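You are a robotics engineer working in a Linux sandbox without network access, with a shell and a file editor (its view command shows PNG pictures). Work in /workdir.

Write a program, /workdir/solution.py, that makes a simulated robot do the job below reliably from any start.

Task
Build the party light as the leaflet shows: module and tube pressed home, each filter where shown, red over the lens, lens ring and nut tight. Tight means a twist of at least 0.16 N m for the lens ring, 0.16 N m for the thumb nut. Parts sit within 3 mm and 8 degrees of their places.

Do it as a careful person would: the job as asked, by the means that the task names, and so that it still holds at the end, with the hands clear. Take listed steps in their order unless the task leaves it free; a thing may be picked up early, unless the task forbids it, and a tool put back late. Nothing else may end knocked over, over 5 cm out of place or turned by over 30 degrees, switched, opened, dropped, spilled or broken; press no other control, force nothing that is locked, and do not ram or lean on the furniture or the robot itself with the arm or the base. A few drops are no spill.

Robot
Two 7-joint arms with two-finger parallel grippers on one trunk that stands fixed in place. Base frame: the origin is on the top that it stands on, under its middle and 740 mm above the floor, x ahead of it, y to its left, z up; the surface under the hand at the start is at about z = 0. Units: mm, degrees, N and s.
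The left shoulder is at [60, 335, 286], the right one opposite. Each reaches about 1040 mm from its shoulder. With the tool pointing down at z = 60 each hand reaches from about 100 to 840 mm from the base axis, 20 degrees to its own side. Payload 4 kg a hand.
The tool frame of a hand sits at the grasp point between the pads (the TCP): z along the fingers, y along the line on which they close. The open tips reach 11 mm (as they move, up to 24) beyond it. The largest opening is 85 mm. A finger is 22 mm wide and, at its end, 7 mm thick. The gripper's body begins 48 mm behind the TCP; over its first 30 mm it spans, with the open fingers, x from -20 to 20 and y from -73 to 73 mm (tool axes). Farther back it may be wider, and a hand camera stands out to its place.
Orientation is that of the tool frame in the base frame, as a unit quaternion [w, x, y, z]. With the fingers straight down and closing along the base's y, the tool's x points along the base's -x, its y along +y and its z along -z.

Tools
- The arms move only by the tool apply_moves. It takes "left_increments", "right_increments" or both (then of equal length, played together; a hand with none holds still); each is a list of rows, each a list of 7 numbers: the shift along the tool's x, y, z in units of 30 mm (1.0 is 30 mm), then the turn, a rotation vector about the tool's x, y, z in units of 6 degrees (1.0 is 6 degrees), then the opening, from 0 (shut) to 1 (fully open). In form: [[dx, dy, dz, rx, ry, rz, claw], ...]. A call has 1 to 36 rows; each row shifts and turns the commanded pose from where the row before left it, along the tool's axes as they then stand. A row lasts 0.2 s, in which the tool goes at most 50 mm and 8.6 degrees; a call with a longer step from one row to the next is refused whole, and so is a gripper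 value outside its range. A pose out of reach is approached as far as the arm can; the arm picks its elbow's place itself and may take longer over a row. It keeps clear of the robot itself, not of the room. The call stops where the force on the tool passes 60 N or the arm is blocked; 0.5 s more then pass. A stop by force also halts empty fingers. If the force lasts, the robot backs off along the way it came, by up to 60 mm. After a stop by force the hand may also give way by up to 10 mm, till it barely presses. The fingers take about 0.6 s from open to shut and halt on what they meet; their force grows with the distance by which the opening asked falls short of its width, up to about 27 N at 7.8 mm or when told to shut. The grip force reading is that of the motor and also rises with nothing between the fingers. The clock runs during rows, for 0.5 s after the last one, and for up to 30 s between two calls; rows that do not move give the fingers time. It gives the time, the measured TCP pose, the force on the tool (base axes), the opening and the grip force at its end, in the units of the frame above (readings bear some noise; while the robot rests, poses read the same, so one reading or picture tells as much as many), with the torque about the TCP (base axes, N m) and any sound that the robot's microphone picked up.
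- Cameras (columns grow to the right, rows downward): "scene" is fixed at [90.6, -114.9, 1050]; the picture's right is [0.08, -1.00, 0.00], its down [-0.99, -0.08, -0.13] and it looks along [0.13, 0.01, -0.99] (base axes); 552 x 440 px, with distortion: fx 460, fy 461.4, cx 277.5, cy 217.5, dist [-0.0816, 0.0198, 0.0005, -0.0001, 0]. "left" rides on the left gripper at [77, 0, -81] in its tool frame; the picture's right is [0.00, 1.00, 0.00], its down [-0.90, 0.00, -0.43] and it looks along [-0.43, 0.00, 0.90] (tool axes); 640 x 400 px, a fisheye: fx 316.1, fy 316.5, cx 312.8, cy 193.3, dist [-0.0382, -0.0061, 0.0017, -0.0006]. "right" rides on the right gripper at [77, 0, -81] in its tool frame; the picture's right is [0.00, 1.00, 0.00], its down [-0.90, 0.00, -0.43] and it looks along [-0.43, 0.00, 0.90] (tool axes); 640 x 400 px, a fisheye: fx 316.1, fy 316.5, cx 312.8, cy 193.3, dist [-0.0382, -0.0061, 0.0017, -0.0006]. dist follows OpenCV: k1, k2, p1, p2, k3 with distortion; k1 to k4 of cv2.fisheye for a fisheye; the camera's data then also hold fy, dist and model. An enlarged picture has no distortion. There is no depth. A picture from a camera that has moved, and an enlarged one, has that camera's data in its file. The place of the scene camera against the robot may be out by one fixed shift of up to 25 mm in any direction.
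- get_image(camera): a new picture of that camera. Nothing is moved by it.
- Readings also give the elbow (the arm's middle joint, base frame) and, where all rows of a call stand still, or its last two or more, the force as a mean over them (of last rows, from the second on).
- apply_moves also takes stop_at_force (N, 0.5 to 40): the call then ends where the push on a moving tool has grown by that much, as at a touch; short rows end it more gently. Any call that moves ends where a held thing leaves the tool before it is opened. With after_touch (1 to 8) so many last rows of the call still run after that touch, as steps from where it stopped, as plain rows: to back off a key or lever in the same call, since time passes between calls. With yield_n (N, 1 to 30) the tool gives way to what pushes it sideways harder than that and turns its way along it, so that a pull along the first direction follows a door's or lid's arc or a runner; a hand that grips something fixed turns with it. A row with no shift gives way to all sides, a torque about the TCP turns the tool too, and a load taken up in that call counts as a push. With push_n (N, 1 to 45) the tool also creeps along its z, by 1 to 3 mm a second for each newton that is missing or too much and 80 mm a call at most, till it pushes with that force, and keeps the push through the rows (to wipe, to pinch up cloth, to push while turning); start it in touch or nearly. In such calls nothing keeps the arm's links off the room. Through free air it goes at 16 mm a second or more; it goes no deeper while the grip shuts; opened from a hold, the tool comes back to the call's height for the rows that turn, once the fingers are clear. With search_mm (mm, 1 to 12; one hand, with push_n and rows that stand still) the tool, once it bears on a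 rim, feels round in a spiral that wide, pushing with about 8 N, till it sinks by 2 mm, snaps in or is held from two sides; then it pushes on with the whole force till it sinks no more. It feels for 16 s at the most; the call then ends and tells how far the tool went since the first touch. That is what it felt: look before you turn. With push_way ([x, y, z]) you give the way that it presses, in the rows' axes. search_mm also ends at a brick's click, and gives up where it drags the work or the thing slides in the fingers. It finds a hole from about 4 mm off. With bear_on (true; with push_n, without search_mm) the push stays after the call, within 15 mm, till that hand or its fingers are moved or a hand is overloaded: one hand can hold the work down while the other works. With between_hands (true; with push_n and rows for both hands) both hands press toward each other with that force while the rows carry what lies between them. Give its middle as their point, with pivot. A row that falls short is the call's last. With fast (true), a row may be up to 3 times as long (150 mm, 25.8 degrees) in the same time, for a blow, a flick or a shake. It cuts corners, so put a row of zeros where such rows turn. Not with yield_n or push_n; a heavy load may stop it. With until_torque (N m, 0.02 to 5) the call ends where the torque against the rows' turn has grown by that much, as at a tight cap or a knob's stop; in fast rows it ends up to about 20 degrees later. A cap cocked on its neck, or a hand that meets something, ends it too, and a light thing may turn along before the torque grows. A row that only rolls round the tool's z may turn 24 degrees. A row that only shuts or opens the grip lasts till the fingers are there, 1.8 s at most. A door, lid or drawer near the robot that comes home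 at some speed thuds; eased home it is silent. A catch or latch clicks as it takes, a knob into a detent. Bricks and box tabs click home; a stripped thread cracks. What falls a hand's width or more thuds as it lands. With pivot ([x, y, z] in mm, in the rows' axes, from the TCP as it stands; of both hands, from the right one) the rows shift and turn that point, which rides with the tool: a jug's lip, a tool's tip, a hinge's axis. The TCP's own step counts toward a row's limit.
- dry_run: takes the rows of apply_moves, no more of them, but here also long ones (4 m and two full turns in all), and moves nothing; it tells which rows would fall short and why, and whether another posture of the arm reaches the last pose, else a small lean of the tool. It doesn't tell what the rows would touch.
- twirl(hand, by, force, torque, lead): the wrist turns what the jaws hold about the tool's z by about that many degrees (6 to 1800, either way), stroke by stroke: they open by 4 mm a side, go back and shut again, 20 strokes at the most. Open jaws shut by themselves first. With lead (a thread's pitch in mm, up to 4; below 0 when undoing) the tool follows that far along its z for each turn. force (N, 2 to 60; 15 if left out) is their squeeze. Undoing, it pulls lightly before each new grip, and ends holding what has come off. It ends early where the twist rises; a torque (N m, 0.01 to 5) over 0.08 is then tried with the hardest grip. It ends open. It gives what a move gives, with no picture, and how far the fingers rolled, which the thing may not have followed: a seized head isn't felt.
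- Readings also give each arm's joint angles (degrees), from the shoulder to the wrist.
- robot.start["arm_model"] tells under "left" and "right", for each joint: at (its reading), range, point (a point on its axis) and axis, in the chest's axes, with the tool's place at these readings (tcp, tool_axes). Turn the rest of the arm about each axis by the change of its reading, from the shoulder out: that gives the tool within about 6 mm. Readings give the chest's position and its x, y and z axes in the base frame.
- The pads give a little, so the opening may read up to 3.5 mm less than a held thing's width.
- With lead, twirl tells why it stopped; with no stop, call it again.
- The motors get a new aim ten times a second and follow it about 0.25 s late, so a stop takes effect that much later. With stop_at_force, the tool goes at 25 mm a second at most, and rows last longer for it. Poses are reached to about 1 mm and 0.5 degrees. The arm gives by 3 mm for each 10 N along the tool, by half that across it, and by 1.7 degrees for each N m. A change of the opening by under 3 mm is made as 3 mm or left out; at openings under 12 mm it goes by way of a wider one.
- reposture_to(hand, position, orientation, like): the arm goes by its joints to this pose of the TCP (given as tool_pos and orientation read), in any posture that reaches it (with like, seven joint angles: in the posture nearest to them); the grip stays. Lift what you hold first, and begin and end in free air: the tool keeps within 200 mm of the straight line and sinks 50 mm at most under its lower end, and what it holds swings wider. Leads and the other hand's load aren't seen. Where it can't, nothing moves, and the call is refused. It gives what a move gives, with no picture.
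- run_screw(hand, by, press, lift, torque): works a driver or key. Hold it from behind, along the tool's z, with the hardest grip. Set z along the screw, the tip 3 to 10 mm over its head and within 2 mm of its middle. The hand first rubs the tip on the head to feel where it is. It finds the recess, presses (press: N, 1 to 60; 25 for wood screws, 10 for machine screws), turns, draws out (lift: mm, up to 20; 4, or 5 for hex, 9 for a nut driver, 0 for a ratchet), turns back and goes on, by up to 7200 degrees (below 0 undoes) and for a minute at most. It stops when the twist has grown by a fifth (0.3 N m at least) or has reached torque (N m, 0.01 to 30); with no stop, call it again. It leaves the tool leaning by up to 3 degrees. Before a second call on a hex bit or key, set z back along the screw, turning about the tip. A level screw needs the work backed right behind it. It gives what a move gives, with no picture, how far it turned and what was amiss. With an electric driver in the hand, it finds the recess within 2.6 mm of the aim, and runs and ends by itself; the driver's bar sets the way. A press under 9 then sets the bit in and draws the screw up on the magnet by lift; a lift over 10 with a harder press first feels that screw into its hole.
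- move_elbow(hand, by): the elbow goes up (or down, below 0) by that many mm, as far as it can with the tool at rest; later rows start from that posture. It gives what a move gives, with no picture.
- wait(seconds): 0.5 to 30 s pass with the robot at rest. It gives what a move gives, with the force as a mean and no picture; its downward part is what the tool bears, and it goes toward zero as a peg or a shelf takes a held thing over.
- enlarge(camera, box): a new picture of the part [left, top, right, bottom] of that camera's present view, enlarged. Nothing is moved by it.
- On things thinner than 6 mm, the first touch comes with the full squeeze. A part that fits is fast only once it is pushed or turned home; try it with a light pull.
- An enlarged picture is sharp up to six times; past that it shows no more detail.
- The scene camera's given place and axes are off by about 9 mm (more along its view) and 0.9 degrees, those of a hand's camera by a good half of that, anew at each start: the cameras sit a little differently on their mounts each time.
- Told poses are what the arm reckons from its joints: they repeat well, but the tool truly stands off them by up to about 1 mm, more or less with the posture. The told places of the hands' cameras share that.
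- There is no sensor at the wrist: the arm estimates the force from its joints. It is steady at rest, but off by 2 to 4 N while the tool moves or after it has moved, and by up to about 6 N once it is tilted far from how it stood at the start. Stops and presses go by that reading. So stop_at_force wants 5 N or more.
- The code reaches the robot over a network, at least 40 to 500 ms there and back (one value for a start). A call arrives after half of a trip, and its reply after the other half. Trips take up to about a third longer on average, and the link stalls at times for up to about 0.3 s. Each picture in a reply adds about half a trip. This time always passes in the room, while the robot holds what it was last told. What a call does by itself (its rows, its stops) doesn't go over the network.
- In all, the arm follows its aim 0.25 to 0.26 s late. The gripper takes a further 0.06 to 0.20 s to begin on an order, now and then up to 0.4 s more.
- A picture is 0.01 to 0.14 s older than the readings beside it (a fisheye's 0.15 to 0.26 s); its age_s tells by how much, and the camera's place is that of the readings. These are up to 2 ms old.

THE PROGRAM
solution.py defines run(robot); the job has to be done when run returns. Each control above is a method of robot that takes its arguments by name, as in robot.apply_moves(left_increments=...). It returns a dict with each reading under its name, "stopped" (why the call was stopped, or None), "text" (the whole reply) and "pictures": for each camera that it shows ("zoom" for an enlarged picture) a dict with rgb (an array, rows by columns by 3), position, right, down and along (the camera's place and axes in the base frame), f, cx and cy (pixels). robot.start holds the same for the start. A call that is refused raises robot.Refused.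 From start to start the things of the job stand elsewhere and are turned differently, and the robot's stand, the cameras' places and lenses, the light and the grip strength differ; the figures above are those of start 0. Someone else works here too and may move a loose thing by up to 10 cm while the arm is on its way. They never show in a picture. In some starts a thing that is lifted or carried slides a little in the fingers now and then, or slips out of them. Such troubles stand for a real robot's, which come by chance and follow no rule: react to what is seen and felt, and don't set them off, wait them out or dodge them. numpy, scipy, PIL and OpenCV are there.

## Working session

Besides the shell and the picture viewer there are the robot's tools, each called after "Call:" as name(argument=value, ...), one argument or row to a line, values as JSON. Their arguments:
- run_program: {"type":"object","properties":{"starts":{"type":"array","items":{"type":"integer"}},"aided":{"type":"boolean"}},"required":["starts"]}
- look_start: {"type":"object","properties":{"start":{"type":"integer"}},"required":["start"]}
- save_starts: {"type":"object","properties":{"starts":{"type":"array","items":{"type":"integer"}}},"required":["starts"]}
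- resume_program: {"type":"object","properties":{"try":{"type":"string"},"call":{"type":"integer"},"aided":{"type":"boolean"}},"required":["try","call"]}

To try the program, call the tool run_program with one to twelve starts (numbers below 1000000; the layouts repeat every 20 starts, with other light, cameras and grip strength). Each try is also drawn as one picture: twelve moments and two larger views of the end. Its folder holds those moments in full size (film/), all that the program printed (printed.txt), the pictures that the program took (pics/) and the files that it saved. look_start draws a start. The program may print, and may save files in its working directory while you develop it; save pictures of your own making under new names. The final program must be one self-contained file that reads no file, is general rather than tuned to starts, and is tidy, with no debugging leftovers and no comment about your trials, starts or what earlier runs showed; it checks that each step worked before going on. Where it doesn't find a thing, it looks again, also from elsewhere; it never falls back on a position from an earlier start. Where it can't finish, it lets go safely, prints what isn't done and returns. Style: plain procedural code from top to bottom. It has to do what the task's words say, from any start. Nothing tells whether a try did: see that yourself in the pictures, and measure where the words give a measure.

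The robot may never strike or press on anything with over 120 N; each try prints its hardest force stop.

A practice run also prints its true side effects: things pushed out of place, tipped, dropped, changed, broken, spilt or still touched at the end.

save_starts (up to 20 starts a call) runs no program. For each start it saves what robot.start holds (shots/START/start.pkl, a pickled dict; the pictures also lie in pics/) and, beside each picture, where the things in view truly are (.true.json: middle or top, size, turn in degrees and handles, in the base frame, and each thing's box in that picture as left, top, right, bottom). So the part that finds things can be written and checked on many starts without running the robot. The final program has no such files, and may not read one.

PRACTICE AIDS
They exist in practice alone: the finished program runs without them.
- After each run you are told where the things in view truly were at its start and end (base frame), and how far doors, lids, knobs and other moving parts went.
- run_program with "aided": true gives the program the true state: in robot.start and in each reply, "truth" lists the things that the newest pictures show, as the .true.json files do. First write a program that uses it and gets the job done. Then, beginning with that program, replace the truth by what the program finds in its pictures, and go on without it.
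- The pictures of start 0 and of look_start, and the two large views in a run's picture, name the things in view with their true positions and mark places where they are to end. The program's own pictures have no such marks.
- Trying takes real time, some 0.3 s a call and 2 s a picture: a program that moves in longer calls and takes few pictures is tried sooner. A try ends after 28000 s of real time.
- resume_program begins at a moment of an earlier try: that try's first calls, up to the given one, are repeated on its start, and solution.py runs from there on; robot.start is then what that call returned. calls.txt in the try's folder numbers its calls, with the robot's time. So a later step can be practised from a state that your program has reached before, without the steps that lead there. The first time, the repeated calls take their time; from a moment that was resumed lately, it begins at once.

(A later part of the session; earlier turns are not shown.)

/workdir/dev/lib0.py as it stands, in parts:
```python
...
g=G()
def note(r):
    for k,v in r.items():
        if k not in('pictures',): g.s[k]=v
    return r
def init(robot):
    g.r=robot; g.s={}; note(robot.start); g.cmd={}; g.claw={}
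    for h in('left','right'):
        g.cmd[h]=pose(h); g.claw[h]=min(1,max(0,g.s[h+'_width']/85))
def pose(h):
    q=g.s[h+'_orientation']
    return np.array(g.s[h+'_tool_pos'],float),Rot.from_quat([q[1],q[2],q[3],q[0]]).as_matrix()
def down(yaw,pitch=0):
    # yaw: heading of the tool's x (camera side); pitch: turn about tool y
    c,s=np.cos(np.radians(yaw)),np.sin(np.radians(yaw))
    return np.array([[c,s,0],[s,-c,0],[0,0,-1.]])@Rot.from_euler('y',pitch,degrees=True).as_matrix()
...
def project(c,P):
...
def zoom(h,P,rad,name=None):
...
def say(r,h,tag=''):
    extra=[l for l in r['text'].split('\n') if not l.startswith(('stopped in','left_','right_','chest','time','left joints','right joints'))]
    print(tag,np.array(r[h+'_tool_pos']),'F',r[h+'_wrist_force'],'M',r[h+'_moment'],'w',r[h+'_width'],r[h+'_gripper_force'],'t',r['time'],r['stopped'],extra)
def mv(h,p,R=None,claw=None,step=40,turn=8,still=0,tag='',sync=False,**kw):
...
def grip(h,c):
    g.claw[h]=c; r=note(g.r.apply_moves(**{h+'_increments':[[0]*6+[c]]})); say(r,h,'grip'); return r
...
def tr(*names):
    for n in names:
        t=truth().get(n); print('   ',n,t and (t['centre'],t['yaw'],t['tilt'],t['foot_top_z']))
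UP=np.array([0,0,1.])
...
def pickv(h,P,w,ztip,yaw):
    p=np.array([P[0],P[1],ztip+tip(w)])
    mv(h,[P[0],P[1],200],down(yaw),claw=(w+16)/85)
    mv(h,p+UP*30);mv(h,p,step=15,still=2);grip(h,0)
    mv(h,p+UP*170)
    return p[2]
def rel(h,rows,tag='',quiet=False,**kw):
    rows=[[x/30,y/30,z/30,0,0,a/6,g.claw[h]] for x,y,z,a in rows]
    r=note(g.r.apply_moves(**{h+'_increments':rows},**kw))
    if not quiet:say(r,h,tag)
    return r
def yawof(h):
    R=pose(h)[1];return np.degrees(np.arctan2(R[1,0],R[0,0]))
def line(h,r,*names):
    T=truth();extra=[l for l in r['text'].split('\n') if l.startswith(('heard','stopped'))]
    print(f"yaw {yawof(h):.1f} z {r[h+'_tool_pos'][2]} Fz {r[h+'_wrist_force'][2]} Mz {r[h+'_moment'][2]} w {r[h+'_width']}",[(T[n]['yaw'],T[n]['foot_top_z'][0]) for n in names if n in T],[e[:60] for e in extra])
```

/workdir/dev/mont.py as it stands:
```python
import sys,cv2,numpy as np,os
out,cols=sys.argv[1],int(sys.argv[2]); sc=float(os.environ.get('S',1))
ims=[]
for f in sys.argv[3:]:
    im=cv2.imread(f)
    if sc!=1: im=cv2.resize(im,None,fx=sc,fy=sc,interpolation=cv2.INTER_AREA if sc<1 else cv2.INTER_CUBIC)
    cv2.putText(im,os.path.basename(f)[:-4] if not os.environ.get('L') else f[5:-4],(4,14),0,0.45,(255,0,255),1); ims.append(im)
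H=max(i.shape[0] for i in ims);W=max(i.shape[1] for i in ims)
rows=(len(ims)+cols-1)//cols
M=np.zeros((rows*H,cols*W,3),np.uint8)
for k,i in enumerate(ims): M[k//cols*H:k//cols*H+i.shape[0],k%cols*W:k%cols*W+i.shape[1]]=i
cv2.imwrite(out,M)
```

Call:
resume_program(
  try="017_start7",
  call=225,
  aided=true,
)

```text
start 7: the program ran to its end; ended at 366 s after 31 calls; force stops 0; side effects: light base is still touched; picture: runs/018_start7/film.png
truly, at the start (base frame, mm): party light housing middle [268.0, -124.0, 66.0], turned 173.0 degrees; filter wheel middle [269.0, -292.0, 12.0], turned -174.0 degrees; red filter middle [109.0, -179.0, 9.0], turned 155.0 degrees; green filter middle [417.0, -108.0, 9.0], turned 158.0 degrees; blue filter middle [294.0, 47.0, 9.0], turned -80.0 degrees; yellow filter middle [25.0, -161.0, 9.0], turned 132.0 degrees; led module middle [401.0, 203.0, 12.0], turned -60.0 degrees; lens tube middle [330.0, 306.0, 21.0], turned -112.0 degrees; lens ring middle [211.0, 22.0, 8.0], turned -95.0 degrees; thumb nut middle [275.0, 234.0, 8.0], turned -126.0 degrees; leaflet middle [565.0, 48.0, 133.0], turned -90.0 degrees; lamp holder block middle [195.0, 170.0, 8.0], turned -90.0 degrees; pitch knob middle [355.0, -400.0, 9.0], turned -90.0 degrees; volume knob middle [385.0, -440.0, 9.0], turned -90.0 degrees
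truly, at the end (base frame, mm): party light housing middle [269.0, -124.0, 66.0], turned 173.0 degrees; filter wheel middle [257.0, -122.0, 109.0], turned 173.0 degrees; red filter middle [109.0, -179.0, 9.0], turned 155.0 degrees; green filter middle [417.0, -108.0, 9.0], turned 158.0 degrees; blue filter middle [208.0, -117.0, 106.0], turned -108.0 degrees; yellow filter middle [25.0, -161.0, 9.0], turned 132.0 degrees; led module middle [306.0, -129.0, 55.0], turned 88.0 degrees; lens tube middle [306.0, -129.0, 61.0], turned -134.0 degrees; lens ring middle [306.0, -129.0, 82.0], turned 104.0 degrees; thumb nut middle [211.0, 250.0, 8.0], turned -124.0 degrees; pitch knob middle [355.0, -400.0, 9.0], turned -90.0 degrees; lamp holder block middle [195.0, 170.0, 8.0], turned -90.0 degrees; platter middle [253.0, -485.0, 20.0], turned -90.0 degrees; turntable plinth middle [270.0, -740.0, 29.0], turned -90.0 degrees; leaflet middle [567.0, 42.0, 133.0], turned -91.0 degrees; volume knob middle [385.0, -440.0, 9.0], turned -90.0 degrees
[208.9 250.2 140.7] F [-0.3, 0.2, 0.4] M [-0.15, 0.07, -0.02] w 0.0 30.5 t 326.2 None []
 err [0.1  0.1  0.38] [ 0.26 -0.02 -0.25] [211.1 250.1 198.2] F [0.8, 0.1, 0.0] M [-0.18, 0.27, -0.09] w 0.0 31.0 t 327.3 None []
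    thumb nut ([211.0, 250.0, 8.0], -124.0, 0, [0.0, 16.0])
 err [ 1.7  -0.3  -0.62] [ 0.13 -0.6  -0.42] [ 258.7 -122.8  197.2] F [-0.2, 1.6, 0.3] M [-0.35, 0.11, -0.04] w 0.0 30.4 t 330.5 None []
 err [ 1.9   0.5  -0.02] [-0.13 -0.09 -0.42] [ 258.9 -122.   165.8] F [-0.8, 0.8, 2.3] M [-0.33, -0.01, 0.01] w 0.0 30.2 t 332.0 None []
    thumb nut ([211.0, 250.0, 8.0], -124.0, 0, [0.0, 16.0])
touch err [ 1.7  -0.3  13.18] [-0.02 -0.11 -0.42] [ 258.7 -122.8  156. ] F [-1.1, 0.2, 3.1] M [-0.17, 0.03, 0.05] w 0.0 29.9 t 334.1 stopped in row 6 (left hand): the force on the tool changed by as much as was asked; the commanded pose now lies on the row's line, as far along as the tool got []
z 128.179148358076 27.820851641924015
    thumb nut ([211.0, 250.0, 8.0], -124.0, 0, [0.0, 16.0])
 [ 258.7 -122.9  156. ] F [-1.1, 0.5, 5.0] M [-0.16, 0.05, 0.05] w 0.0 29.7 t 335.6 None []
    thumb nut ([211.0, 250.0, 8.0], -124.0, 0, [0.0, 16.0])
yaw -59.6 z 156.0 Fz 2.3 Mz 0.01 w 0.0 [(-124.0, 0.0)] []
yaw -99.9 z 156.0 Fz 5.2 Mz 0.0 w 0.0 [(-124.0, 0.0)] []
yaw -139.7 z 156.1 Fz 4.5 Mz 0.03 w 0.0 [(-124.0, 0.0)] []
grip [ 258.6 -123.   156. ] F [-0.2, -0.1, -0.2] M [-0.06, 0.02, 0.04] w 38.0 0.1 t 342.0 None []
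grip [ 258.9 -122.2  154.5] F [2.0, 2.6, -0.2] M [-0.17, 0.17, 0.12] w 4.8 37.2 t 346.3 None []
    thumb nut ([211.0, 250.0, 8.0], -124.0, 0, [0.0, 16.0])
yaw -59.6 z 156.1 Fz 1.7 Mz -0.03 w 0.0 [(-124.0, 0.0)] ['stopped in row 3 (left hand): the held thing left the tool; ']
yaw -99.7 z 156.1 Fz 1.3 Mz 0.08 w 0.0 [(-124.0, 0.0)] []
yaw -139.6 z 156.3 Fz 0.8 Mz 0.13 w 0.0 [(-124.0, 0.0)] []
grip [ 259.1 -122.7  156.4] F [0.2, 0.6, 0.7] M [-0.12, 0.18, 0.13] w 38.0 0.0 t 351.7 None []
grip [ 259.  -123.   156.1] F [0.2, 1.0, 0.2] M [-0.17, 0.05, 0.06] w 0.0 32.2 t 355.2 None []
    thumb nut ([211.0, 250.0, 8.0], -124.0, 0, [0.0, 16.0])
yaw -59.6 z 156.2 Fz 0.5 Mz 0.13 w 0.0 [(-124.0, 0.0)] []
yaw -99.4 z 156.2 Fz 0.2 Mz 0.12 w 0.0 [(-124.0, 0.0)] []
yaw -139.5 z 156.2 Fz 1.5 Mz 0.1 w 0.0 [(-124.0, 0.0)] []
grip [ 259.8 -123.   156.1] F [0.1, 1.6, 1.0] M [-0.34, 0.02, 0.07] w 38.0 0.2 t 361.2 None []
grip [ 259.4 -122.   156.1] F [0.6, 0.8, 1.0] M [-0.19, 0.2, -0.04] w 0.0 32.2 t 365.5 None []
    thumb nut ([211.0, 250.0, 8.0], -124.0, 0, [0.0, 16.0])
```

```bash
cd /workdir && head -12 runs/018_start7/printed.txt | cut -c1-300
```

```text
 err [ 0.1 -1.2 -1.3] [0. 0. 0.] [ 257.1 -122.7  244.8] F [0.8, 0.5, 1.8] M [-0.17, 0.26, 0.04] w 0.0 32.0 t 317.9 None []
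 err [-1.   0.3  0.3] [-0.26  0.02 -0.25] [274.  100.3 250.3] F [-0.7, 0.4, 1.4] M [-0.14, 0.01, -0.06] w 0.0 32.4 t 319.9 None []
 err [-2.8 -0.1  0.8] [ 0.    0.   -0.25] [208.2 249.9 200.8] F [1.6, 0.8, 0.2] M [-0.28, 0.28, 0.03] w 44.4 0.0 t 321.6 None []
 err [-2.2   0.3  82.88] [ 0.14 -0.21 -0.25] [208.8 250.3 140.7] F [-0.4, 0.3, 0.3] M [-0.16, 0.06, -0.02] w 44.4 0.0 t 323.9 None ['left hand out of reach, approached as far as the arm can: row 2 (row 2: joint 4 at its end (1 is at the shoulder); short by 11.0 mm and 0.0 degrees)']
 err [ -2.1    0.2  112.88] [ 0.14 -0.21 -0.25] [208.9 250.2 140.7] F [-0.4, 0.2, 0.3] M [-0.15, 0.07, -0.02] w 44.4 0.0 t 325.0 None ['left hand out of reach, approached as far as the arm can: row 1 (row 1: joint 4 at its end (1 is at the shoulder); short by 13.0 mm and 0.0 degrees)']
grip [208.9 250.2 140.7] F [-0.3, 0.2, 0.4] M [-0.15, 0.07, -0.02] w 0.0 30.5 t 326.2 None []
 err [0.1  0.1  0.38] [ 0.26 -0.02 -0.25] [211.1 250.1 198.2] F [0.8, 0.1, 0.0] M [-0.18, 0.27, -0.09] w 0.0 31.0 t 327.3 None []
    thumb nut ([211.0, 250.0, 8.0], -124.0, 0, [0.0, 16.0])
 err [ 1.7  -0.3  -0.62] [ 0.13 -0.6  -0.42] [ 258.7 -122.8  197.2] F [-0.2, 1.6, 0.3] M [-0.35, 0.11, -0.04] w 0.0 30.4 t 330.5 None []
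 err [ 1.9   0.5  -0.02] [-0.13 -0.09 -0.42] [ 258.9 -122.   165.8] F [-0.8, 0.8, 2.3] M [-0.33, -0.01, 0.01] w 0.0 30.2 t 332.0 None []
    thumb nut ([211.0, 250.0, 8.0], -124.0, 0, [0.0, 16.0])
touch err [ 1.7  -0.3  13.18] [-0.02 -0.11 -0.42] [ 258.7 -122.8  156. ] F [-1.1, 0.2, 3.1] M [-0.17, 0.03, 0.05] w 0.0 29.9 t 334.1 stopped in row 6 (left hand): the force on the tool changed by as much as was asked; the commanded pose now lies on the row's line, as far along as the tool got []
```

```bash
cd /workdir && cat > dev/e2.py <<'EOF'
def run(robot):
    init(robot);h='left';g.claw[h]=0.0
    mv(h,pose(h)[0]+UP*120,sync=True)
    mv(h,[380,150,330],down(-30));mv(h,[300,620,330],down(20))
    h='right'
    a=np.radians(173)
    def hs(x,y,z): return np.array([257-12*np.cos(a)+x*np.cos(a)-y*np.sin(a),-122.5-12*np.sin(a)+x*np.sin(a)+y*np.cos(a),z])
    mv(h,[350,-300,330],down(30),sync=True)
    mv(h,[275,100,300],down(60))
    zg=pickv(h,[211,250],28,4,60);tr('thumb nut')
    S=hs(12,0,0)
    mv(h,S+UP*(zg+170),down(105))
    mv(h,S+UP*(zg+138),still=3);zoom(h,pose(h)[0]-UP*25,35,'n1');tr('thumb nut')
    r=mv(h,S+UP*(zg+115),step=3,stop_at_force=6,tag='touch');print('z',pose(h)[0][2]-zg,zg);tr('thumb nut')
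    zoom(h,pose(h)[0]-UP*25,35,'n2')
    r=rel(h,[(0,0,1.5,0),(0,0,0,0),(0,0,0,0)]);tr('thumb nut')
    for k in range(3):
        for j in range(3):
            r=rel(h,[(0,0,0,20),(0,0,0,20),(0,0,0,0),(0,0,0,0)],quiet=True);line(h,r,'thumb nut')
        grip(h,0.45);rel(h,[(0,0,0,-20)]*6+[(0,0,0,0)],quiet=True);grip(h,0);tr('thumb nut')
EOF
cat dev/lib0.py dev/e2.py > solution.py
```

```text
(no output)
```

Call:
resume_program(
  try="017_start7",
  call=225,
  aided=true,
)

```text
start 7: the program ran to its end; ended at 375 s after 34 calls; force stops 0; side effects: light nut is still touched; picture: runs/019_start7/film.png
truly, at the start (base frame, mm): party light housing middle [268.0, -124.0, 66.0], turned 173.0 degrees; filter wheel middle [269.0, -292.0, 12.0], turned -174.0 degrees; red filter middle [109.0, -179.0, 9.0], turned 155.0 degrees; green filter middle [417.0, -108.0, 9.0], turned 158.0 degrees; blue filter middle [294.0, 47.0, 9.0], turned -80.0 degrees; yellow filter middle [25.0, -161.0, 9.0], turned 132.0 degrees; led module middle [401.0, 203.0, 12.0], turned -60.0 degrees; lens tube middle [330.0, 306.0, 21.0], turned -112.0 degrees; lens ring middle [211.0, 22.0, 8.0], turned -95.0 degrees; thumb nut middle [275.0, 234.0, 8.0], turned -126.0 degrees; leaflet middle [565.0, 48.0, 133.0], turned -90.0 degrees; lamp holder block middle [195.0, 170.0, 8.0], turned -90.0 degrees; pitch knob middle [355.0, -400.0, 9.0], turned -90.0 degrees; volume knob middle [385.0, -440.0, 9.0], turned -90.0 degrees
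truly, at the end (base frame, mm): party light housing middle [269.0, -124.0, 66.0], turned 173.0 degrees; filter wheel middle [257.0, -122.0, 109.0], turned 173.0 degrees; red filter middle [109.0, -179.0, 9.0], turned 155.0 degrees; green filter middle [417.0, -108.0, 9.0], turned 158.0 degrees; blue filter middle [208.0, -117.0, 106.0], turned -108.0 degrees; yellow filter middle [25.0, -161.0, 9.0], turned 132.0 degrees; led module middle [306.0, -129.0, 55.0], turned 88.0 degrees; lens tube middle [306.0, -129.0, 61.0], turned -134.0 degrees; lens ring middle [306.0, -129.0, 82.0], turned 104.0 degrees; thumb nut middle [257.0, -122.0, 134.0], turned -76.0 degrees; pitch knob middle [355.0, -400.0, 9.0], turned -90.0 degrees; lamp holder block middle [195.0, 170.0, 8.0], turned -90.0 degrees; leaflet middle [567.0, 42.0, 133.0], turned -91.0 degrees; volume knob middle [385.0, -440.0, 9.0], turned -90.0 degrees; platter middle [253.0, -485.0, 20.0], turned -90.0 degrees; idler wheel middle [390.0, -500.0, 8.0], turned -90.0 degrees
, -0.1, 0.6] M [-0.04, -0.33, -0.26] w 28.3 39.6 t 336.6 None []
 err [-0.9   0.3  -0.02] [-0.04 -0.16 -0.16] [210.1 250.3 197.8] F [-0.5, -0.5, -1.2] M [-0.05, -0.23, -0.2] w 28.3 39.8 t 338.4 None []
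    thumb nut ([211.0, 250.0, 179.0], -123.0, 1, [170.0, 187.0])
 err [-0.2  -0.6   0.08] [-0.02  0.16 -0.11] [ 256.8 -123.1  197.9] F [-0.3, 0.8, -1.9] M [-0.11, 0.06, -0.07] w 28.3 39.3 t 341.0 None []
 err [-0.2  -0.1   0.18] [0.   0.   0.05] [ 256.8 -122.6  166. ] F [-1.4, -0.6, -1.2] M [0.22, -0.35, -0.15] w 28.3 39.8 t 342.4 None []
    thumb nut ([257.0, -122.0, 147.0], -78.0, 1, [139.0, 156.0])
touch err [ 0.   -0.1  11.48] [ 0.09 -0.07  0.05] [ 257.  -122.6  154.3] F [-0.1, -1.4, 1.6] M [0.22, -0.2, -0.29] w 28.3 39.7 t 344.5 stopped in row 6 (right hand): the force on the tool changed by as much as was asked; the commanded pose now lies on the row's line, as far along as the tool got []
z 126.479148358076 27.820851641924015
    thumb nut ([257.0, -122.0, 135.0], -78.0, 0, [127.0, 143.0])
 [ 257.  -122.6  154.3] F [-0.8, -1.7, 4.3] M [0.21, -0.23, -0.29] w 28.3 40.1 t 346.0 None []
    thumb nut ([257.0, -122.0, 135.0], -78.0, 0, [127.0, 143.0])
yaw 64.8 z 153.7 Fz 4.0 Mz -0.21 w 28.1 [(-117.0, 127.0)] []
yaw 24.7 z 153.6 Fz 1.5 Mz -0.22 w 28.1 [(-157.0, 127.0)] []
yaw -15.2 z 153.5 Fz 3.4 Mz -0.11 w 28.1 [(163.0, 127.0)] []
grip [ 256.7 -122.4  152.5] F [0.4, -0.6, 0.5] M [0.08, -0.03, -0.15] w 38.0 0.0 t 351.6 None []
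grip [ 256.8 -122.7  152.8] F [-1.3, -0.1, -1.2] M [-0.13, -0.1, -0.11] w 28.1 39.8 t 355.0 None []
    thumb nut ([257.0, -122.0, 135.0], 163.0, 0, [127.0, 143.0])
yaw 65.0 z 152.4 Fz -0.1 Mz -0.27 w 28.1 [(123.0, 127.0)] []
yaw 24.8 z 152.3 Fz 0.2 Mz -0.38 w 28.1 [(83.0, 127.0)] []
yaw -15.1 z 152.5 Fz -0.9 Mz -0.07 w 28.1 [(43.0, 127.0)] []
grip [ 256.9 -122.8  152.9] F [-0.3, -0.4, -1.2] M [-0.06, -0.23, -0.14] w 38.0 0.0 t 360.6 None []
grip [ 256.8 -122.5  152.6] F [-2.3, 0.1, -0.8] M [-0.32, -0.24, -0.3] w 28.1 39.4 t 364.2 None []
    thumb nut ([257.0, -122.0, 135.0], 43.0, 0, [127.0, 143.0])
yaw 65.0 z 152.5 Fz -1.7 Mz -0.13 w 28.1 [(4.0, 127.0)] []
yaw 25.0 z 152.3 Fz -1.4 Mz -0.2 w 28.1 [(-36.0, 126.0)] []
yaw -14.9 z 152.2 Fz -0.1 Mz -0.21 w 28.1 [(-76.0, 126.0)] []
grip [ 256.6 -122.5  152.8] F [0.5, 0.8, 0.1] M [-0.3, 0.08, -0.17] w 38.0 0.2 t 371.7 None []
grip [ 257.  -122.6  153.1] F [0.7, 1.9, -1.0] M [-0.22, -0.05, -0.36] w 28.1 40.0 t 375.0 None []
    thumb nut ([257.0, -122.0, 134.0], -76.0, 0, [126.0, 142.0])
```

```bash
cd /workdir && tail -1 runs/019_start7/calls.txt && cat > dev/e2.py <<'EOF'
def run(robot):
    init(robot);h='right';g.claw[h]=0.0
    grip(h,0.45);rel(h,[(0,0,0,20)]*3+[(0,0,0,0)],quiet=True)
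    for k in range(3):
        t=time.time()
        r=note(robot.twirl(hand=h,by=1080,force=15,lead=1,torque=0.25));say(r,h,'twirl');tr('thumb nut','filter wheel');print(time.time()-t, yawof(h))
    zoom(h,pose(h)[0]-UP*25,35,'n2')
    grip(h,0)
    for j in range(8):
        r=rel(h,[(0,0,0,2),(0,0,0,0),(0,0,0,0)],quiet=True);line(h,r,'thumb nut','party light housing')
EOF
cat dev/lib0.py dev/e2.py > solution.py
```

```text
259 375.0 s apply_moves
```

Call:
resume_program(
  try="019_start7",
  call=259,
  aided=true,
)

```text
start 7: the program ran to its end; ended at 544 s after 15 calls; force stops 0; side effects: light nut is still touched; picture: runs/020_start7/film.png
truly, at the start (base frame, mm): party light housing middle [268.0, -124.0, 66.0], turned 173.0 degrees; filter wheel middle [269.0, -292.0, 12.0], turned -174.0 degrees; red filter middle [109.0, -179.0, 9.0], turned 155.0 degrees; green filter middle [417.0, -108.0, 9.0], turned 158.0 degrees; blue filter middle [294.0, 47.0, 9.0], turned -80.0 degrees; yellow filter middle [25.0, -161.0, 9.0], turned 132.0 degrees; led module middle [401.0, 203.0, 12.0], turned -60.0 degrees; lens tube middle [330.0, 306.0, 21.0], turned -112.0 degrees; lens ring middle [211.0, 22.0, 8.0], turned -95.0 degrees; thumb nut middle [275.0, 234.0, 8.0], turned -126.0 degrees; leaflet middle [565.0, 48.0, 133.0], turned -90.0 degrees; lamp holder block middle [195.0, 170.0, 8.0], turned -90.0 degrees; pitch knob middle [355.0, -400.0, 9.0], turned -90.0 degrees; volume knob middle [385.0, -440.0, 9.0], turned -90.0 degrees
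truly, at the end (base frame, mm): party light housing middle [269.0, -124.0, 66.0], turned 173.0 degrees; filter wheel middle [257.0, -122.0, 109.0], turned 173.0 degrees; red filter middle [109.0, -179.0, 9.0], turned 155.0 degrees; green filter middle [417.0, -108.0, 9.0], turned 158.0 degrees; blue filter middle [207.0, -117.0, 106.0], turned -108.0 degrees; yellow filter middle [25.0, -161.0, 9.0], turned 132.0 degrees; led module middle [306.0, -129.0, 55.0], turned 88.0 degrees; lens tube middle [306.0, -129.0, 61.0], turned -134.0 degrees; lens ring middle [306.0, -129.0, 82.0], turned 104.0 degrees; thumb nut middle [257.0, -122.0, 129.0], turned -79.0 degrees; pitch knob middle [355.0, -400.0, 9.0], turned -90.0 degrees; lamp holder block middle [195.0, 170.0, 8.0], turned -90.0 degrees; leaflet middle [567.0, 42.0, 133.0], turned -91.0 degrees; volume knob middle [385.0, -440.0, 9.0], turned -90.0 degrees; platter middle [253.0, -485.0, 20.0], turned -90.0 degrees; idler wheel middle [390.0, -500.0, 8.0], turned -90.0 degrees
grip [ 257.  -122.6  153.1] F [0.0, 1.0, -0.1] M [-0.17, -0.07, -0.37] w 38.0 0.1 t 376.0 None []
twirl [ 256.5 -121.9  150.7] F [-0.1, -0.5, -1.2] M [-0.04, -0.17, -0.35] w 42.1 0.1 t 439.5 None ['fingers rolled: 870.0', 'strokes: 6']
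    thumb nut ([257.0, -122.0, 132.0], 135.0, 0, [124.0, 140.0])
    filter wheel ([257.0, -122.0, 109.0], 173.0, 0, [97.0, 121.0])
61.37792253494263 -104.70122007710192
twirl [ 256.  -122.4  148.6] F [-0.2, 1.2, -0.2] M [-0.34, -0.17, -0.3] w 42.3 0.0 t 511.1 None ['fingers rolled: 910.0', 'strokes: 6']
    thumb nut ([257.0, -122.0, 129.0], -55.0, 0, [121.0, 137.0])
    filter wheel ([257.0, -122.0, 109.0], 173.0, 0, [97.0, 121.0])
74.57904386520386 -115.32027317894153
twirl [ 255.6 -122.8  148.6] F [-1.6, 0.3, -0.8] M [-0.18, -0.6, -0.11] w 42.3 0.0 t 532.1 the twist at the wrist rose to the torque asked for ['fingers rolled: 11.0', 'strokes: 2', 'stopped: the twist at the wrist rose to the torque asked for']
    thumb nut ([257.0, -122.0, 129.0], -75.0, 0, [121.0, 137.0])
    filter wheel ([257.0, -122.0, 109.0], 173.0, 0, [97.0, 121.0])
15.121247291564941 46.51759747437841
grip [ 255.7 -122.8  148.6] F [-1.8, 0.4, -0.5] M [-0.19, -0.63, -0.12] w 28.1 39.8 t 533.7 None []
yaw 44.9 z 148.6 Fz -0.8 Mz 0.1 w 28.1 [(-76.0, 121.0), (173.0, 0.0)] []
yaw 43.1 z 148.6 Fz -1.3 Mz -0.02 w 28.1 [(-77.0, 121.0), (173.0, 0.0)] []
yaw 41.2 z 148.6 Fz -0.6 Mz 0.18 w 28.1 [(-78.0, 121.0), (173.0, 0.0)] []
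yaw 39.3 z 148.6 Fz -0.5 Mz 0.19 w 28.3 [(-79.0, 121.0), (173.0, 0.0)] []
yaw 37.8 z 148.6 Fz -0.7 Mz 0.38 w 28.3 [(-79.0, 121.0), (173.0, 0.0)] []
yaw 35.4 z 148.6 Fz -0.6 Mz 0.35 w 28.3 [(-79.0, 121.0), (173.0, 0.0)] []
yaw 33.4 z 148.5 Fz -0.7 Mz 0.31 w 28.8 [(-79.0, 121.0), (173.0, 0.0)] []
yaw 31.5 z 148.5 Fz -0.2 Mz 0.22 w 28.8 [(-79.0, 121.0), (173.0, 0.0)] []
```

```bash
cd /workdir && ls runs/003_start7/*.pkl runs/004_start2/*.pkl runs/009_start7/*.pkl runs/010_start7/*.pkl runs/002*/*.pkl 2>/dev/null | tr '\n' ' '; S=0.55 L=1 python3 dev/mont.py pics/a.png 5 $(for i in $(seq 0 19); do echo shots/$i/pics/000_scene.png; done)
```

```text
runs/003_start7/block_a.pkl runs/003_start7/block_b.pkl runs/003_start7/full.pkl runs/003_start7/green_a.pkl runs/003_start7/green_b.pkl runs/003_start7/mod_a.pkl runs/003_start7/mod_b.pkl runs/003_start7/nut_a.pkl runs/003_start7/nut_b.pkl runs/003_start7/ring_a.pkl runs/003_start7/ring_b.pkl runs/003_start7/tube_a.pkl runs/003_start7/tube_b.pkl runs/004_start2/filt_b.pkl runs/004_start2/full.pkl runs/004_start2/hous_a.pkl runs/004_start2/hous_b.pkl runs/004_start2/wheel_a.pkl runs/004_start2/wheel_b.pkl runs/004_start2/wheel_c.pkl runs/009_start7/m0.pkl runs/009_start7/m1.pkl runs/009_start7/m2.pkl runs/009_start7/m3.pkl runs/009_start7/m4.pkl runs/009_start7/m5.pkl runs/009_start7/m6.pkl runs/010_start7/m0.pkl runs/010_start7/m1.pkl runs/010_start7/m2.pkl runs/010_start7/m3.pkl 
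```

View /workdir/pics/a.png

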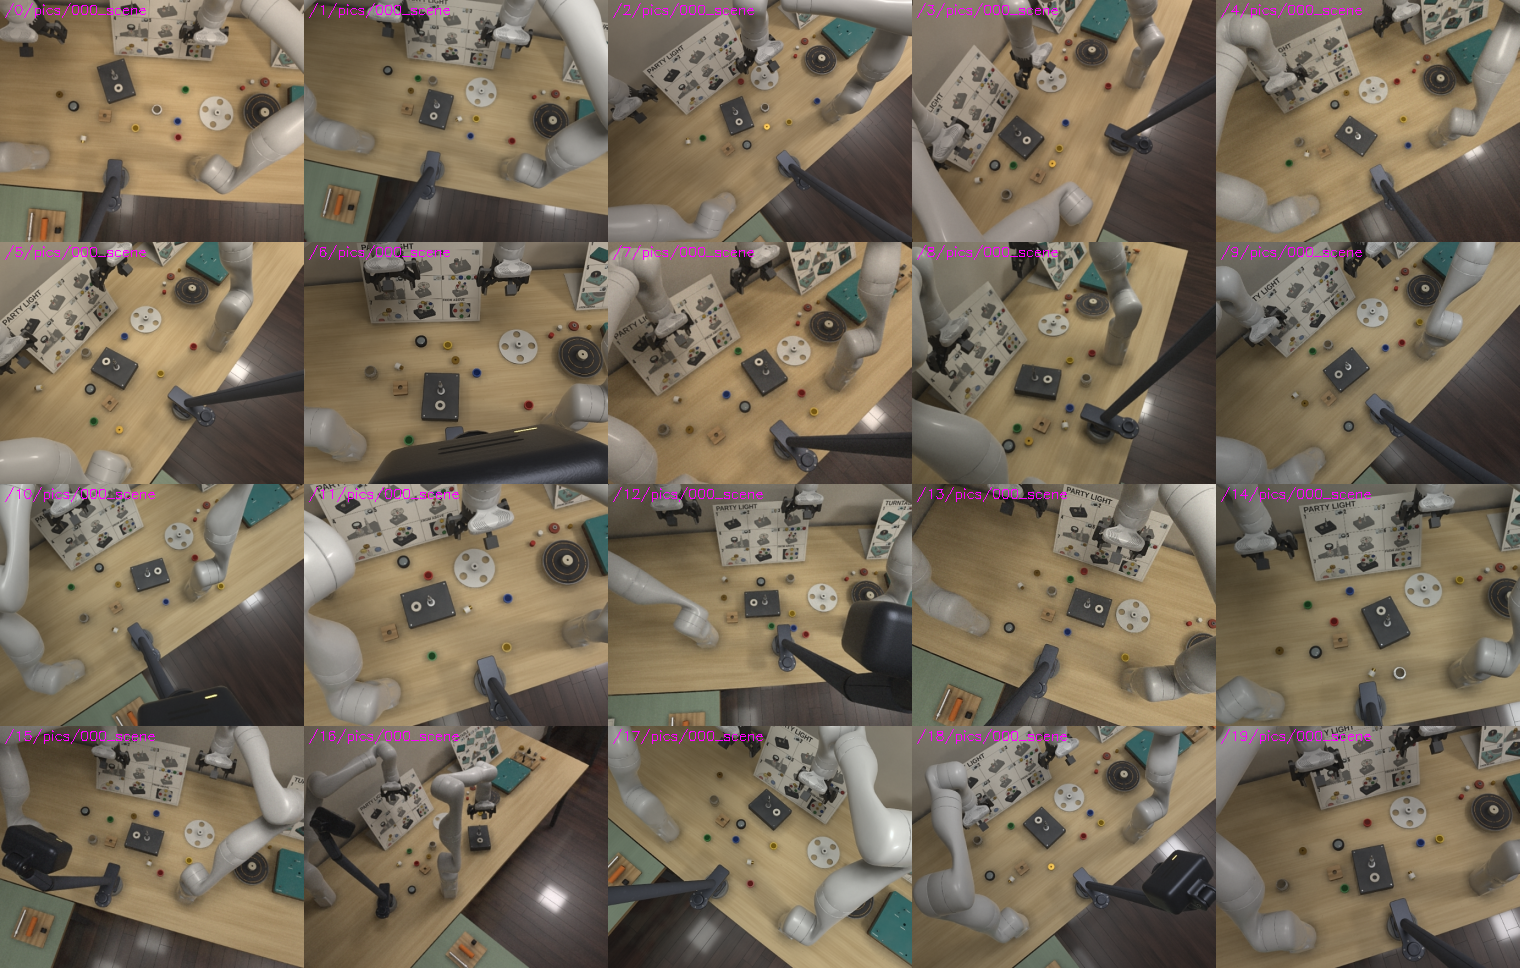

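```bash
cd /workdir && S=0.55 python3 dev/mont.py pics/a.png 4 runs/003_start7/{green_a,mod_a,mod_b,nut_a,ring_a,tube_a,tube_b}.png runs/004_start2/{filt_b,hous_a,hous_b,wheel_a,wheel_b}.png; S=0.6 L=1 python3 dev/mont.py pics/b.png 4 $(for i in 0 1 2 3 4 5 9 16; do echo shots/$i/pics/000_left.png shots/$i/pics/000_right.png; done)
```

```text
(no output)
```

View /workdir/pics/a.png

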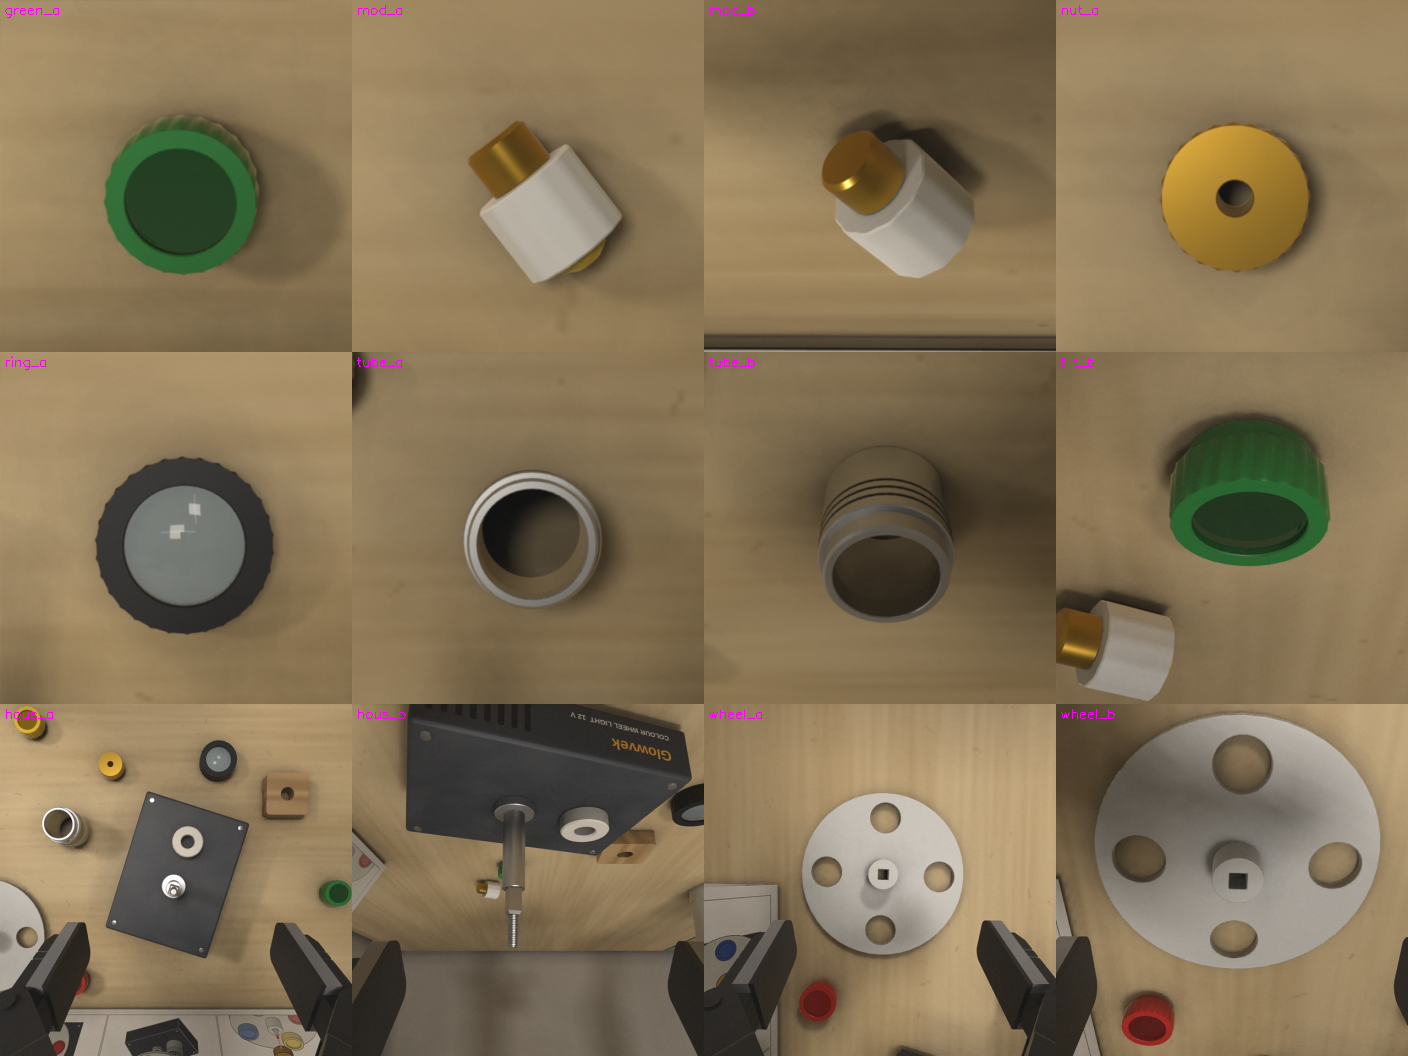

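View /workdir/pics/b.png

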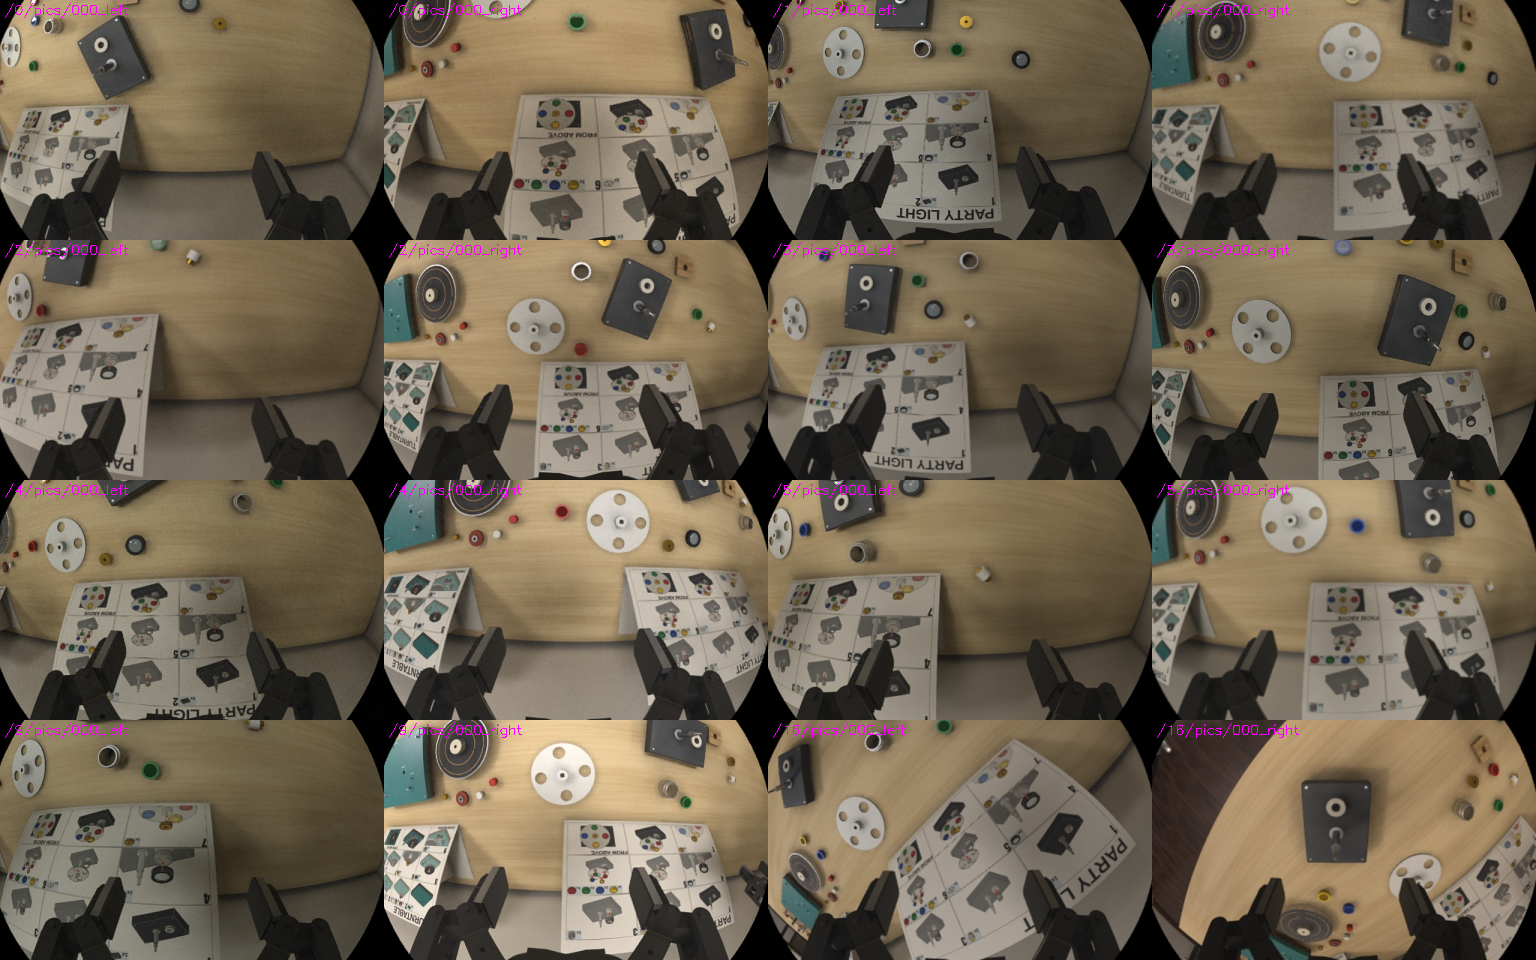

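Call:
save_starts(
  starts=[20,21,22,23,24,25,26,27,28,29,30,31,32,33,34,35,36,37,38,39],
)

```text
shots/20: start.pkl, pics/000_scene.true.json, pics/000_right.true.json, pics/000_left.true.json
shots/21: start.pkl, pics/000_scene.true.json, pics/000_right.true.json, pics/000_left.true.json
shots/22: start.pkl, pics/000_scene.true.json, pics/000_right.true.json, pics/000_left.true.json
shots/23: start.pkl, pics/000_scene.true.json, pics/000_right.true.json, pics/000_left.true.json
shots/24: start.pkl, pics/000_scene.true.json, pics/000_right.true.json, pics/000_left.true.json
shots/25: start.pkl, pics/000_scene.true.json, pics/000_right.true.json, pics/000_left.true.json
shots/26: start.pkl, pics/000_scene.true.json, pics/000_right.true.json, pics/000_left.true.json
shots/27: start.pkl, pics/000_scene.true.json, pics/000_right.true.json, pics/000_left.true.json
shots/28: start.pkl, pics/000_scene.true.json, pics/000_right.true.json, pics/000_left.true.json
shots/29: start.pkl, pics/000_scene.true.json, pics/000_right.true.json, pics/000_left.true.json
shots/30: start.pkl, pics/000_scene.true.json, pics/000_right.true.json, pics/000_left.true.json
shots/31: start.pkl, pics/000_scene.true.json, pics/000_right.true.json, pics/000_left.true.json
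shots/32: start.pkl, pics/000_scene.true.json, pics/000_right.true.json, pics/000_left.true.json
shots/33: start.pkl, pics/000_scene.true.json, pics/000_right.true.json, pics/000_left.true.json
shots/34: start.pkl, pics/000_scene.true.json, pics/000_right.true.json, pics/000_left.true.json
shots/35: start.pkl, pics/000_scene.true.json, pics/000_right.true.json, pics/000_left.true.json
shots/36: start.pkl, pics/000_scene.true.json, pics/000_right.true.json, pics/000_left.true.json
shots/37: start.pkl, pics/000_scene.true.json, pics/000_right.true.json, pics/000_left.true.json
shots/38: start.pkl, pics/000_scene.true.json, pics/000_right.true.json, pics/000_left.true.json
shots/39: start.pkl, pics/000_scene.true.json, pics/000_right.true.json, pics/000_left.true.json
```

```bash
cd /workdir && python3 - <<'EOF'
import json,glob,numpy as np
for s in range(20):
    T={}
    for f in glob.glob(f'shots/{s}/pics/*.true.json'):
        for t in json.load(open(f))['things']: T.setdefault(t['name'],[]).append(t)
    L={(tuple(t['centre'][:2]),t['yaw']) for t in T['leaflet']}
    print(s,L,'H',T['party light housing'][0]['centre'][:2],T['party light housing'][0]['yaw'],T['party light housing'][0]['foot_top_z'],[n for n in T if n not in ('party light housing','leaflet','filter wheel','red filter','green filter','blue filter','yellow filter','led module','lens tube','lens ring','thumb nut','lamp holder block','pitch knob','volume knob','idler wheel','platter','motor pulley','turntable plinth')], len(T))
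EOF
```

```text
0 {((611.0, -153.0), -90.0)} H [391.0, 34.0] 23.0 [0.0, 132.0] [] 16
1 {((600.0, 22.0), -88.0)} H [264.0, 35.0] -5.0 [0.0, 132.0] [] 14
2 {((609.0, 20.0), -90.0)} H [343.0, 38.0] -17.0 [0.0, 132.0] [] 12
3 {((609.0, 179.0), -89.0)} H [386.0, 161.0] -13.0 [0.0, 132.0] [] 14
4 {((604.0, 63.0), -88.0)} H [238.0, 9.0] -153.0 [0.0, 132.0] [] 16
5 {((616.0, 19.0), -90.0)} H [324.0, 48.0] -171.0 [0.0, 132.0] [] 14
6 {((603.0, 66.0), -94.0)} H [197.0, 32.0] -7.0 [0.0, 132.0] [] 16
7 {((565.0, 48.0), -90.0)} H [268.0, -124.0] 173.0 [0.0, 132.0] [] 14
8 {((553.0, -59.0), -95.0)} H [285.0, -77.0] 14.0 [0.0, 132.0] [] 16
9 {((553.0, -73.0), -90.0)} H [230.0, -15.0] -94.0 [0.0, 132.0] [] 16
10 {((565.0, -104.0), -90.0)} H [234.0, -196.0] 74.0 [0.0, 132.0] [] 16
11 {((618.0, 132.0), -90.0)} H [295.0, 120.0] -90.0 [0.0, 132.0] [] 14
12 {((514.0, 56.0), -89.0)} H [197.0, 79.0] -90.0 [0.0, 132.0] [] 13
13 {((570.0, -58.0), -91.0)} H [277.0, -82.0] 91.0 [0.0, 132.0] [] 12
14 {((592.0, -73.0), -90.0)} H [283.0, -100.0] -164.0 [0.0, 132.0] [] 14
15 {((551.0, 29.0), -87.0)} H [245.0, -80.0] -90.0 [0.0, 132.0] [] 14
16 {((558.0, -50.0), -45.0)} H [376.0, -527.0] 0.0 [0.0, 132.0] [] 12
17 {((613.0, -6.0), -91.0)} H [413.0, 28.0] 83.0 [0.0, 132.0] [] 14
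18 {((614.0, -1.0), -91.0)} H [328.0, -21.0] -174.0 [0.0, 132.0] [] 14
19 {((608.0, -50.0), -90.0)} H [215.0, 38.0] -5.0 [0.0, 132.0] [] 14
```

```bash
cd /workdir && cat > dev/cstat.py <<'EOF'
import pickle,json,numpy as np,cv2,sys
exec(open('dev/lib0.py').read())
S={}
regs={'red filter':[(0,10,15),(12.5,15,17)],'green filter':[(0,10,15),(12.5,15,17)],'blue filter':[(0,10,15),(12.5,15,17)],'yellow filter':[(0,10,15),(12.5,15,17)],
'thumb nut':[(5,12,16)],'lens ring':[(0,12,15),(16.5,20.5,16)],'lens tube':[(0,12,42),(15.5,18,42)],'led module':[(0,4,18)],'filter wheel':[(20,33,6)],'lamp holder block':[(12,20,16)],'party light housing':[(45,55,40)]}
for s in range(40):
    st=pickle.load(open(f'shots/{s}/start.pkl','rb'))
    for cam in('left','right'):
        c=st['pictures'][cam];im=c['rgb'].astype(np.float32)+4
        L=np.log(cv2.GaussianBlur(im,(0,0),0.6));F=np.dstack([L[...,0]-L[...,1],L[...,2]-L[...,1],L.mean(2)])
        tab=(F[...,0]-F[...,1]>0.3)&(F[...,2]>np.log(50));m=np.median(F[tab],axis=0)
        S.setdefault('table',[]).append(m)
        S.setdefault('table px',[]).extend(F[tab][::500]-m)
        for t in json.load(open(f'shots/{s}/pics/000_{cam}.true.json'))['things']:
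            b=t['box']
            if t['name'] not in regs or b[1]<3 or b[0]<40 or b[2]>600 or b[3]>220:continue
            C=np.array(t['centre']);d=np.array([b[0]+b[2],b[1]+b[3]])/2-0.5-project(c,C)[0]
            if t['size'][0]>100:d*=0
            for k,(r0,r1,z) in enumerate(regs[t['name']]):
                a=np.random.rand(100)*6.283;r=np.random.uniform(r0,r1,100)
                uv=(project(c,np.c_[C[0]+r*np.cos(a),C[1]+r*np.sin(a),0*a+z])+d).round().astype(int).clip(0,[639,399])
                S.setdefault(t['name']+str(k),[]).append(np.median(F[uv[:,1],uv[:,0]],axis=0)-m)
for k in sorted(S):
    a=np.array(S[k]);print(f'{k:22s}{len(a):5d}',*[np.percentile(a[:,i],[0,5,50,95,100]) for i in range(3)])
import matplotlib;matplotlib.use('Agg');import matplotlib.pyplot as plt
fig,ax=plt.subplots(1,2,figsize=(16,8))
for k in sorted(S):
    if k=='table':continue
    a=np.array(S[k]);ax[0].scatter(a[:,0],a[:,1],s=8 if k!='table px' else 1,label=k,marker='o' if k[-1]=='0' else 'x');ax[1].scatter(a[:,1],a[:,2],s=8 if k!='table px' else 1,marker='o' if k[-1]=='0' else 'x')
ax[0].legend(fontsize=7);plt.tight_layout();plt.savefig('pics/a.png',dpi=85)
EOF
python3 dev/cstat.py
```

```text
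Traceback (most recent call last):
  File "/workdir/dev/cstat.py", line 15, in <module>
    b=t['box']
      ~^^^^^^^
KeyError: 'box'
```

```bash
cd /workdir && sed -i "s/b=t\['box'\]/b=t.get('box',[0]*4)/" dev/cstat.py && python3 dev/cstat.py
```

```text
blue filter0             22 [-0.5  -0.47 -0.43 -0.21 -0.15] [0.33 0.51 0.91 0.95 0.97] [-1.06 -1.03 -0.88 -0.33  0.83]
blue filter1             22 [-0.35 -0.34 -0.27 -0.17 -0.13] [0.41 0.48 0.66 0.73 0.73] [-0.42 -0.42 -0.11  0.15  0.35]
filter wheel0            34 [-0.13 -0.13 -0.12 -0.12 -0.12] [0.23 0.24 0.25 0.26 0.26] [0.15 0.21 0.31 0.51 0.52]
green filter0            41 [-1.01 -0.9  -0.75 -0.65 -0.62] [-0.37 -0.37 -0.3  -0.24 -0.22] [-1.27 -1.18 -1.1  -0.85 -0.8 ]
green filter1            41 [-0.72 -0.69 -0.56 -0.36 -0.34] [-0.31 -0.29 -0.22 -0.01  0.  ] [-0.84 -0.62 -0.4  -0.03  0.04]
lamp holder block0        8 [0.05 0.06 0.08 0.09 0.09] [-0.11 -0.1  -0.09 -0.03 -0.01] [-0.33 -0.31 -0.23 -0.07  0.  ]
led module0              31 [-0.12 -0.12 -0.12 -0.1  -0.1 ] [0.2  0.22 0.24 0.25 0.25] [-0.    0.11  0.3   0.52  0.54]
lens ring0               37 [-0.2  -0.2  -0.19 -0.18 -0.18] [0.26 0.27 0.28 0.29 0.29] [-0.3  -0.23 -0.07  0.15  0.24]
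lens ring1               37 [-0.14 -0.12 -0.11 -0.07 -0.05] [0.14 0.16 0.25 0.27 0.28] [-1.33 -1.28 -1.   -0.57 -0.43]
lens tube0               41 [-0.06 -0.04 -0.02  0.01  0.03] [-0.02  0.01  0.05  0.1   0.19] [-1.12 -1.01 -0.58 -0.39 -0.35]
lens tube1               41 [-0.13 -0.12 -0.07 -0.04 -0.04] [0.1  0.12 0.17 0.26 0.27] [-0.62 -0.52 -0.17  0.52  0.63]
party light housing0     14 [-0.15 -0.15 -0.15 -0.14 -0.14] [0.3  0.3  0.3  0.31 0.31] [-0.7  -0.69 -0.53 -0.3  -0.27]
red filter0              24 [0.03 0.68 0.82 1.04 1.06] [0.12 0.15 0.19 0.23 0.27] [-1.23 -1.16 -1.01 -0.63  0.35]
red filter1              24 [0.25 0.3  0.61 0.78 0.83] [0.03 0.05 0.1  0.23 0.23] [-0.73 -0.71 -0.41  0.2   0.41]
table                    80 [0.07 0.12 0.15 0.19 0.21] [-0.34 -0.33 -0.31 -0.27 -0.26] [4.34 4.49 4.72 4.92 5.06]
table px              18736 [-0.54 -0.03 -0.    0.02  0.83] [-1.07 -0.04 -0.    0.09  0.26] [-1.12 -0.46  0.    0.3   0.74]
thumb nut0               34 [-0.07 -0.06  0.12  0.14  0.14] [-0.63 -0.63 -0.51 -0.41 -0.38] [-0.91 -0.89 -0.67  0.52  0.66]
yellow filter0           12 [-0.14 -0.01  0.1   0.11  0.11] [-1.11 -1.1  -0.94 -0.28  0.28] [-0.74 -0.74 -0.6   0.16  0.92]
yellow filter1           12 [-0.03 -0.02  0.02  0.03  0.03] [-0.75 -0.67 -0.37 -0.04  0.02] [-0.08 -0.07  0.17  0.42  0.53]Traceback (most recent call last):
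  File "/workdir/dev/cstat.py", line 25, in <module>
    import matplotlib;matplotlib.use('Agg');import matplotlib.pyplot as plt
    ^^^^^^^^^^^^^^^^^
ModuleNotFoundError: No module named 'matplotlib'
```

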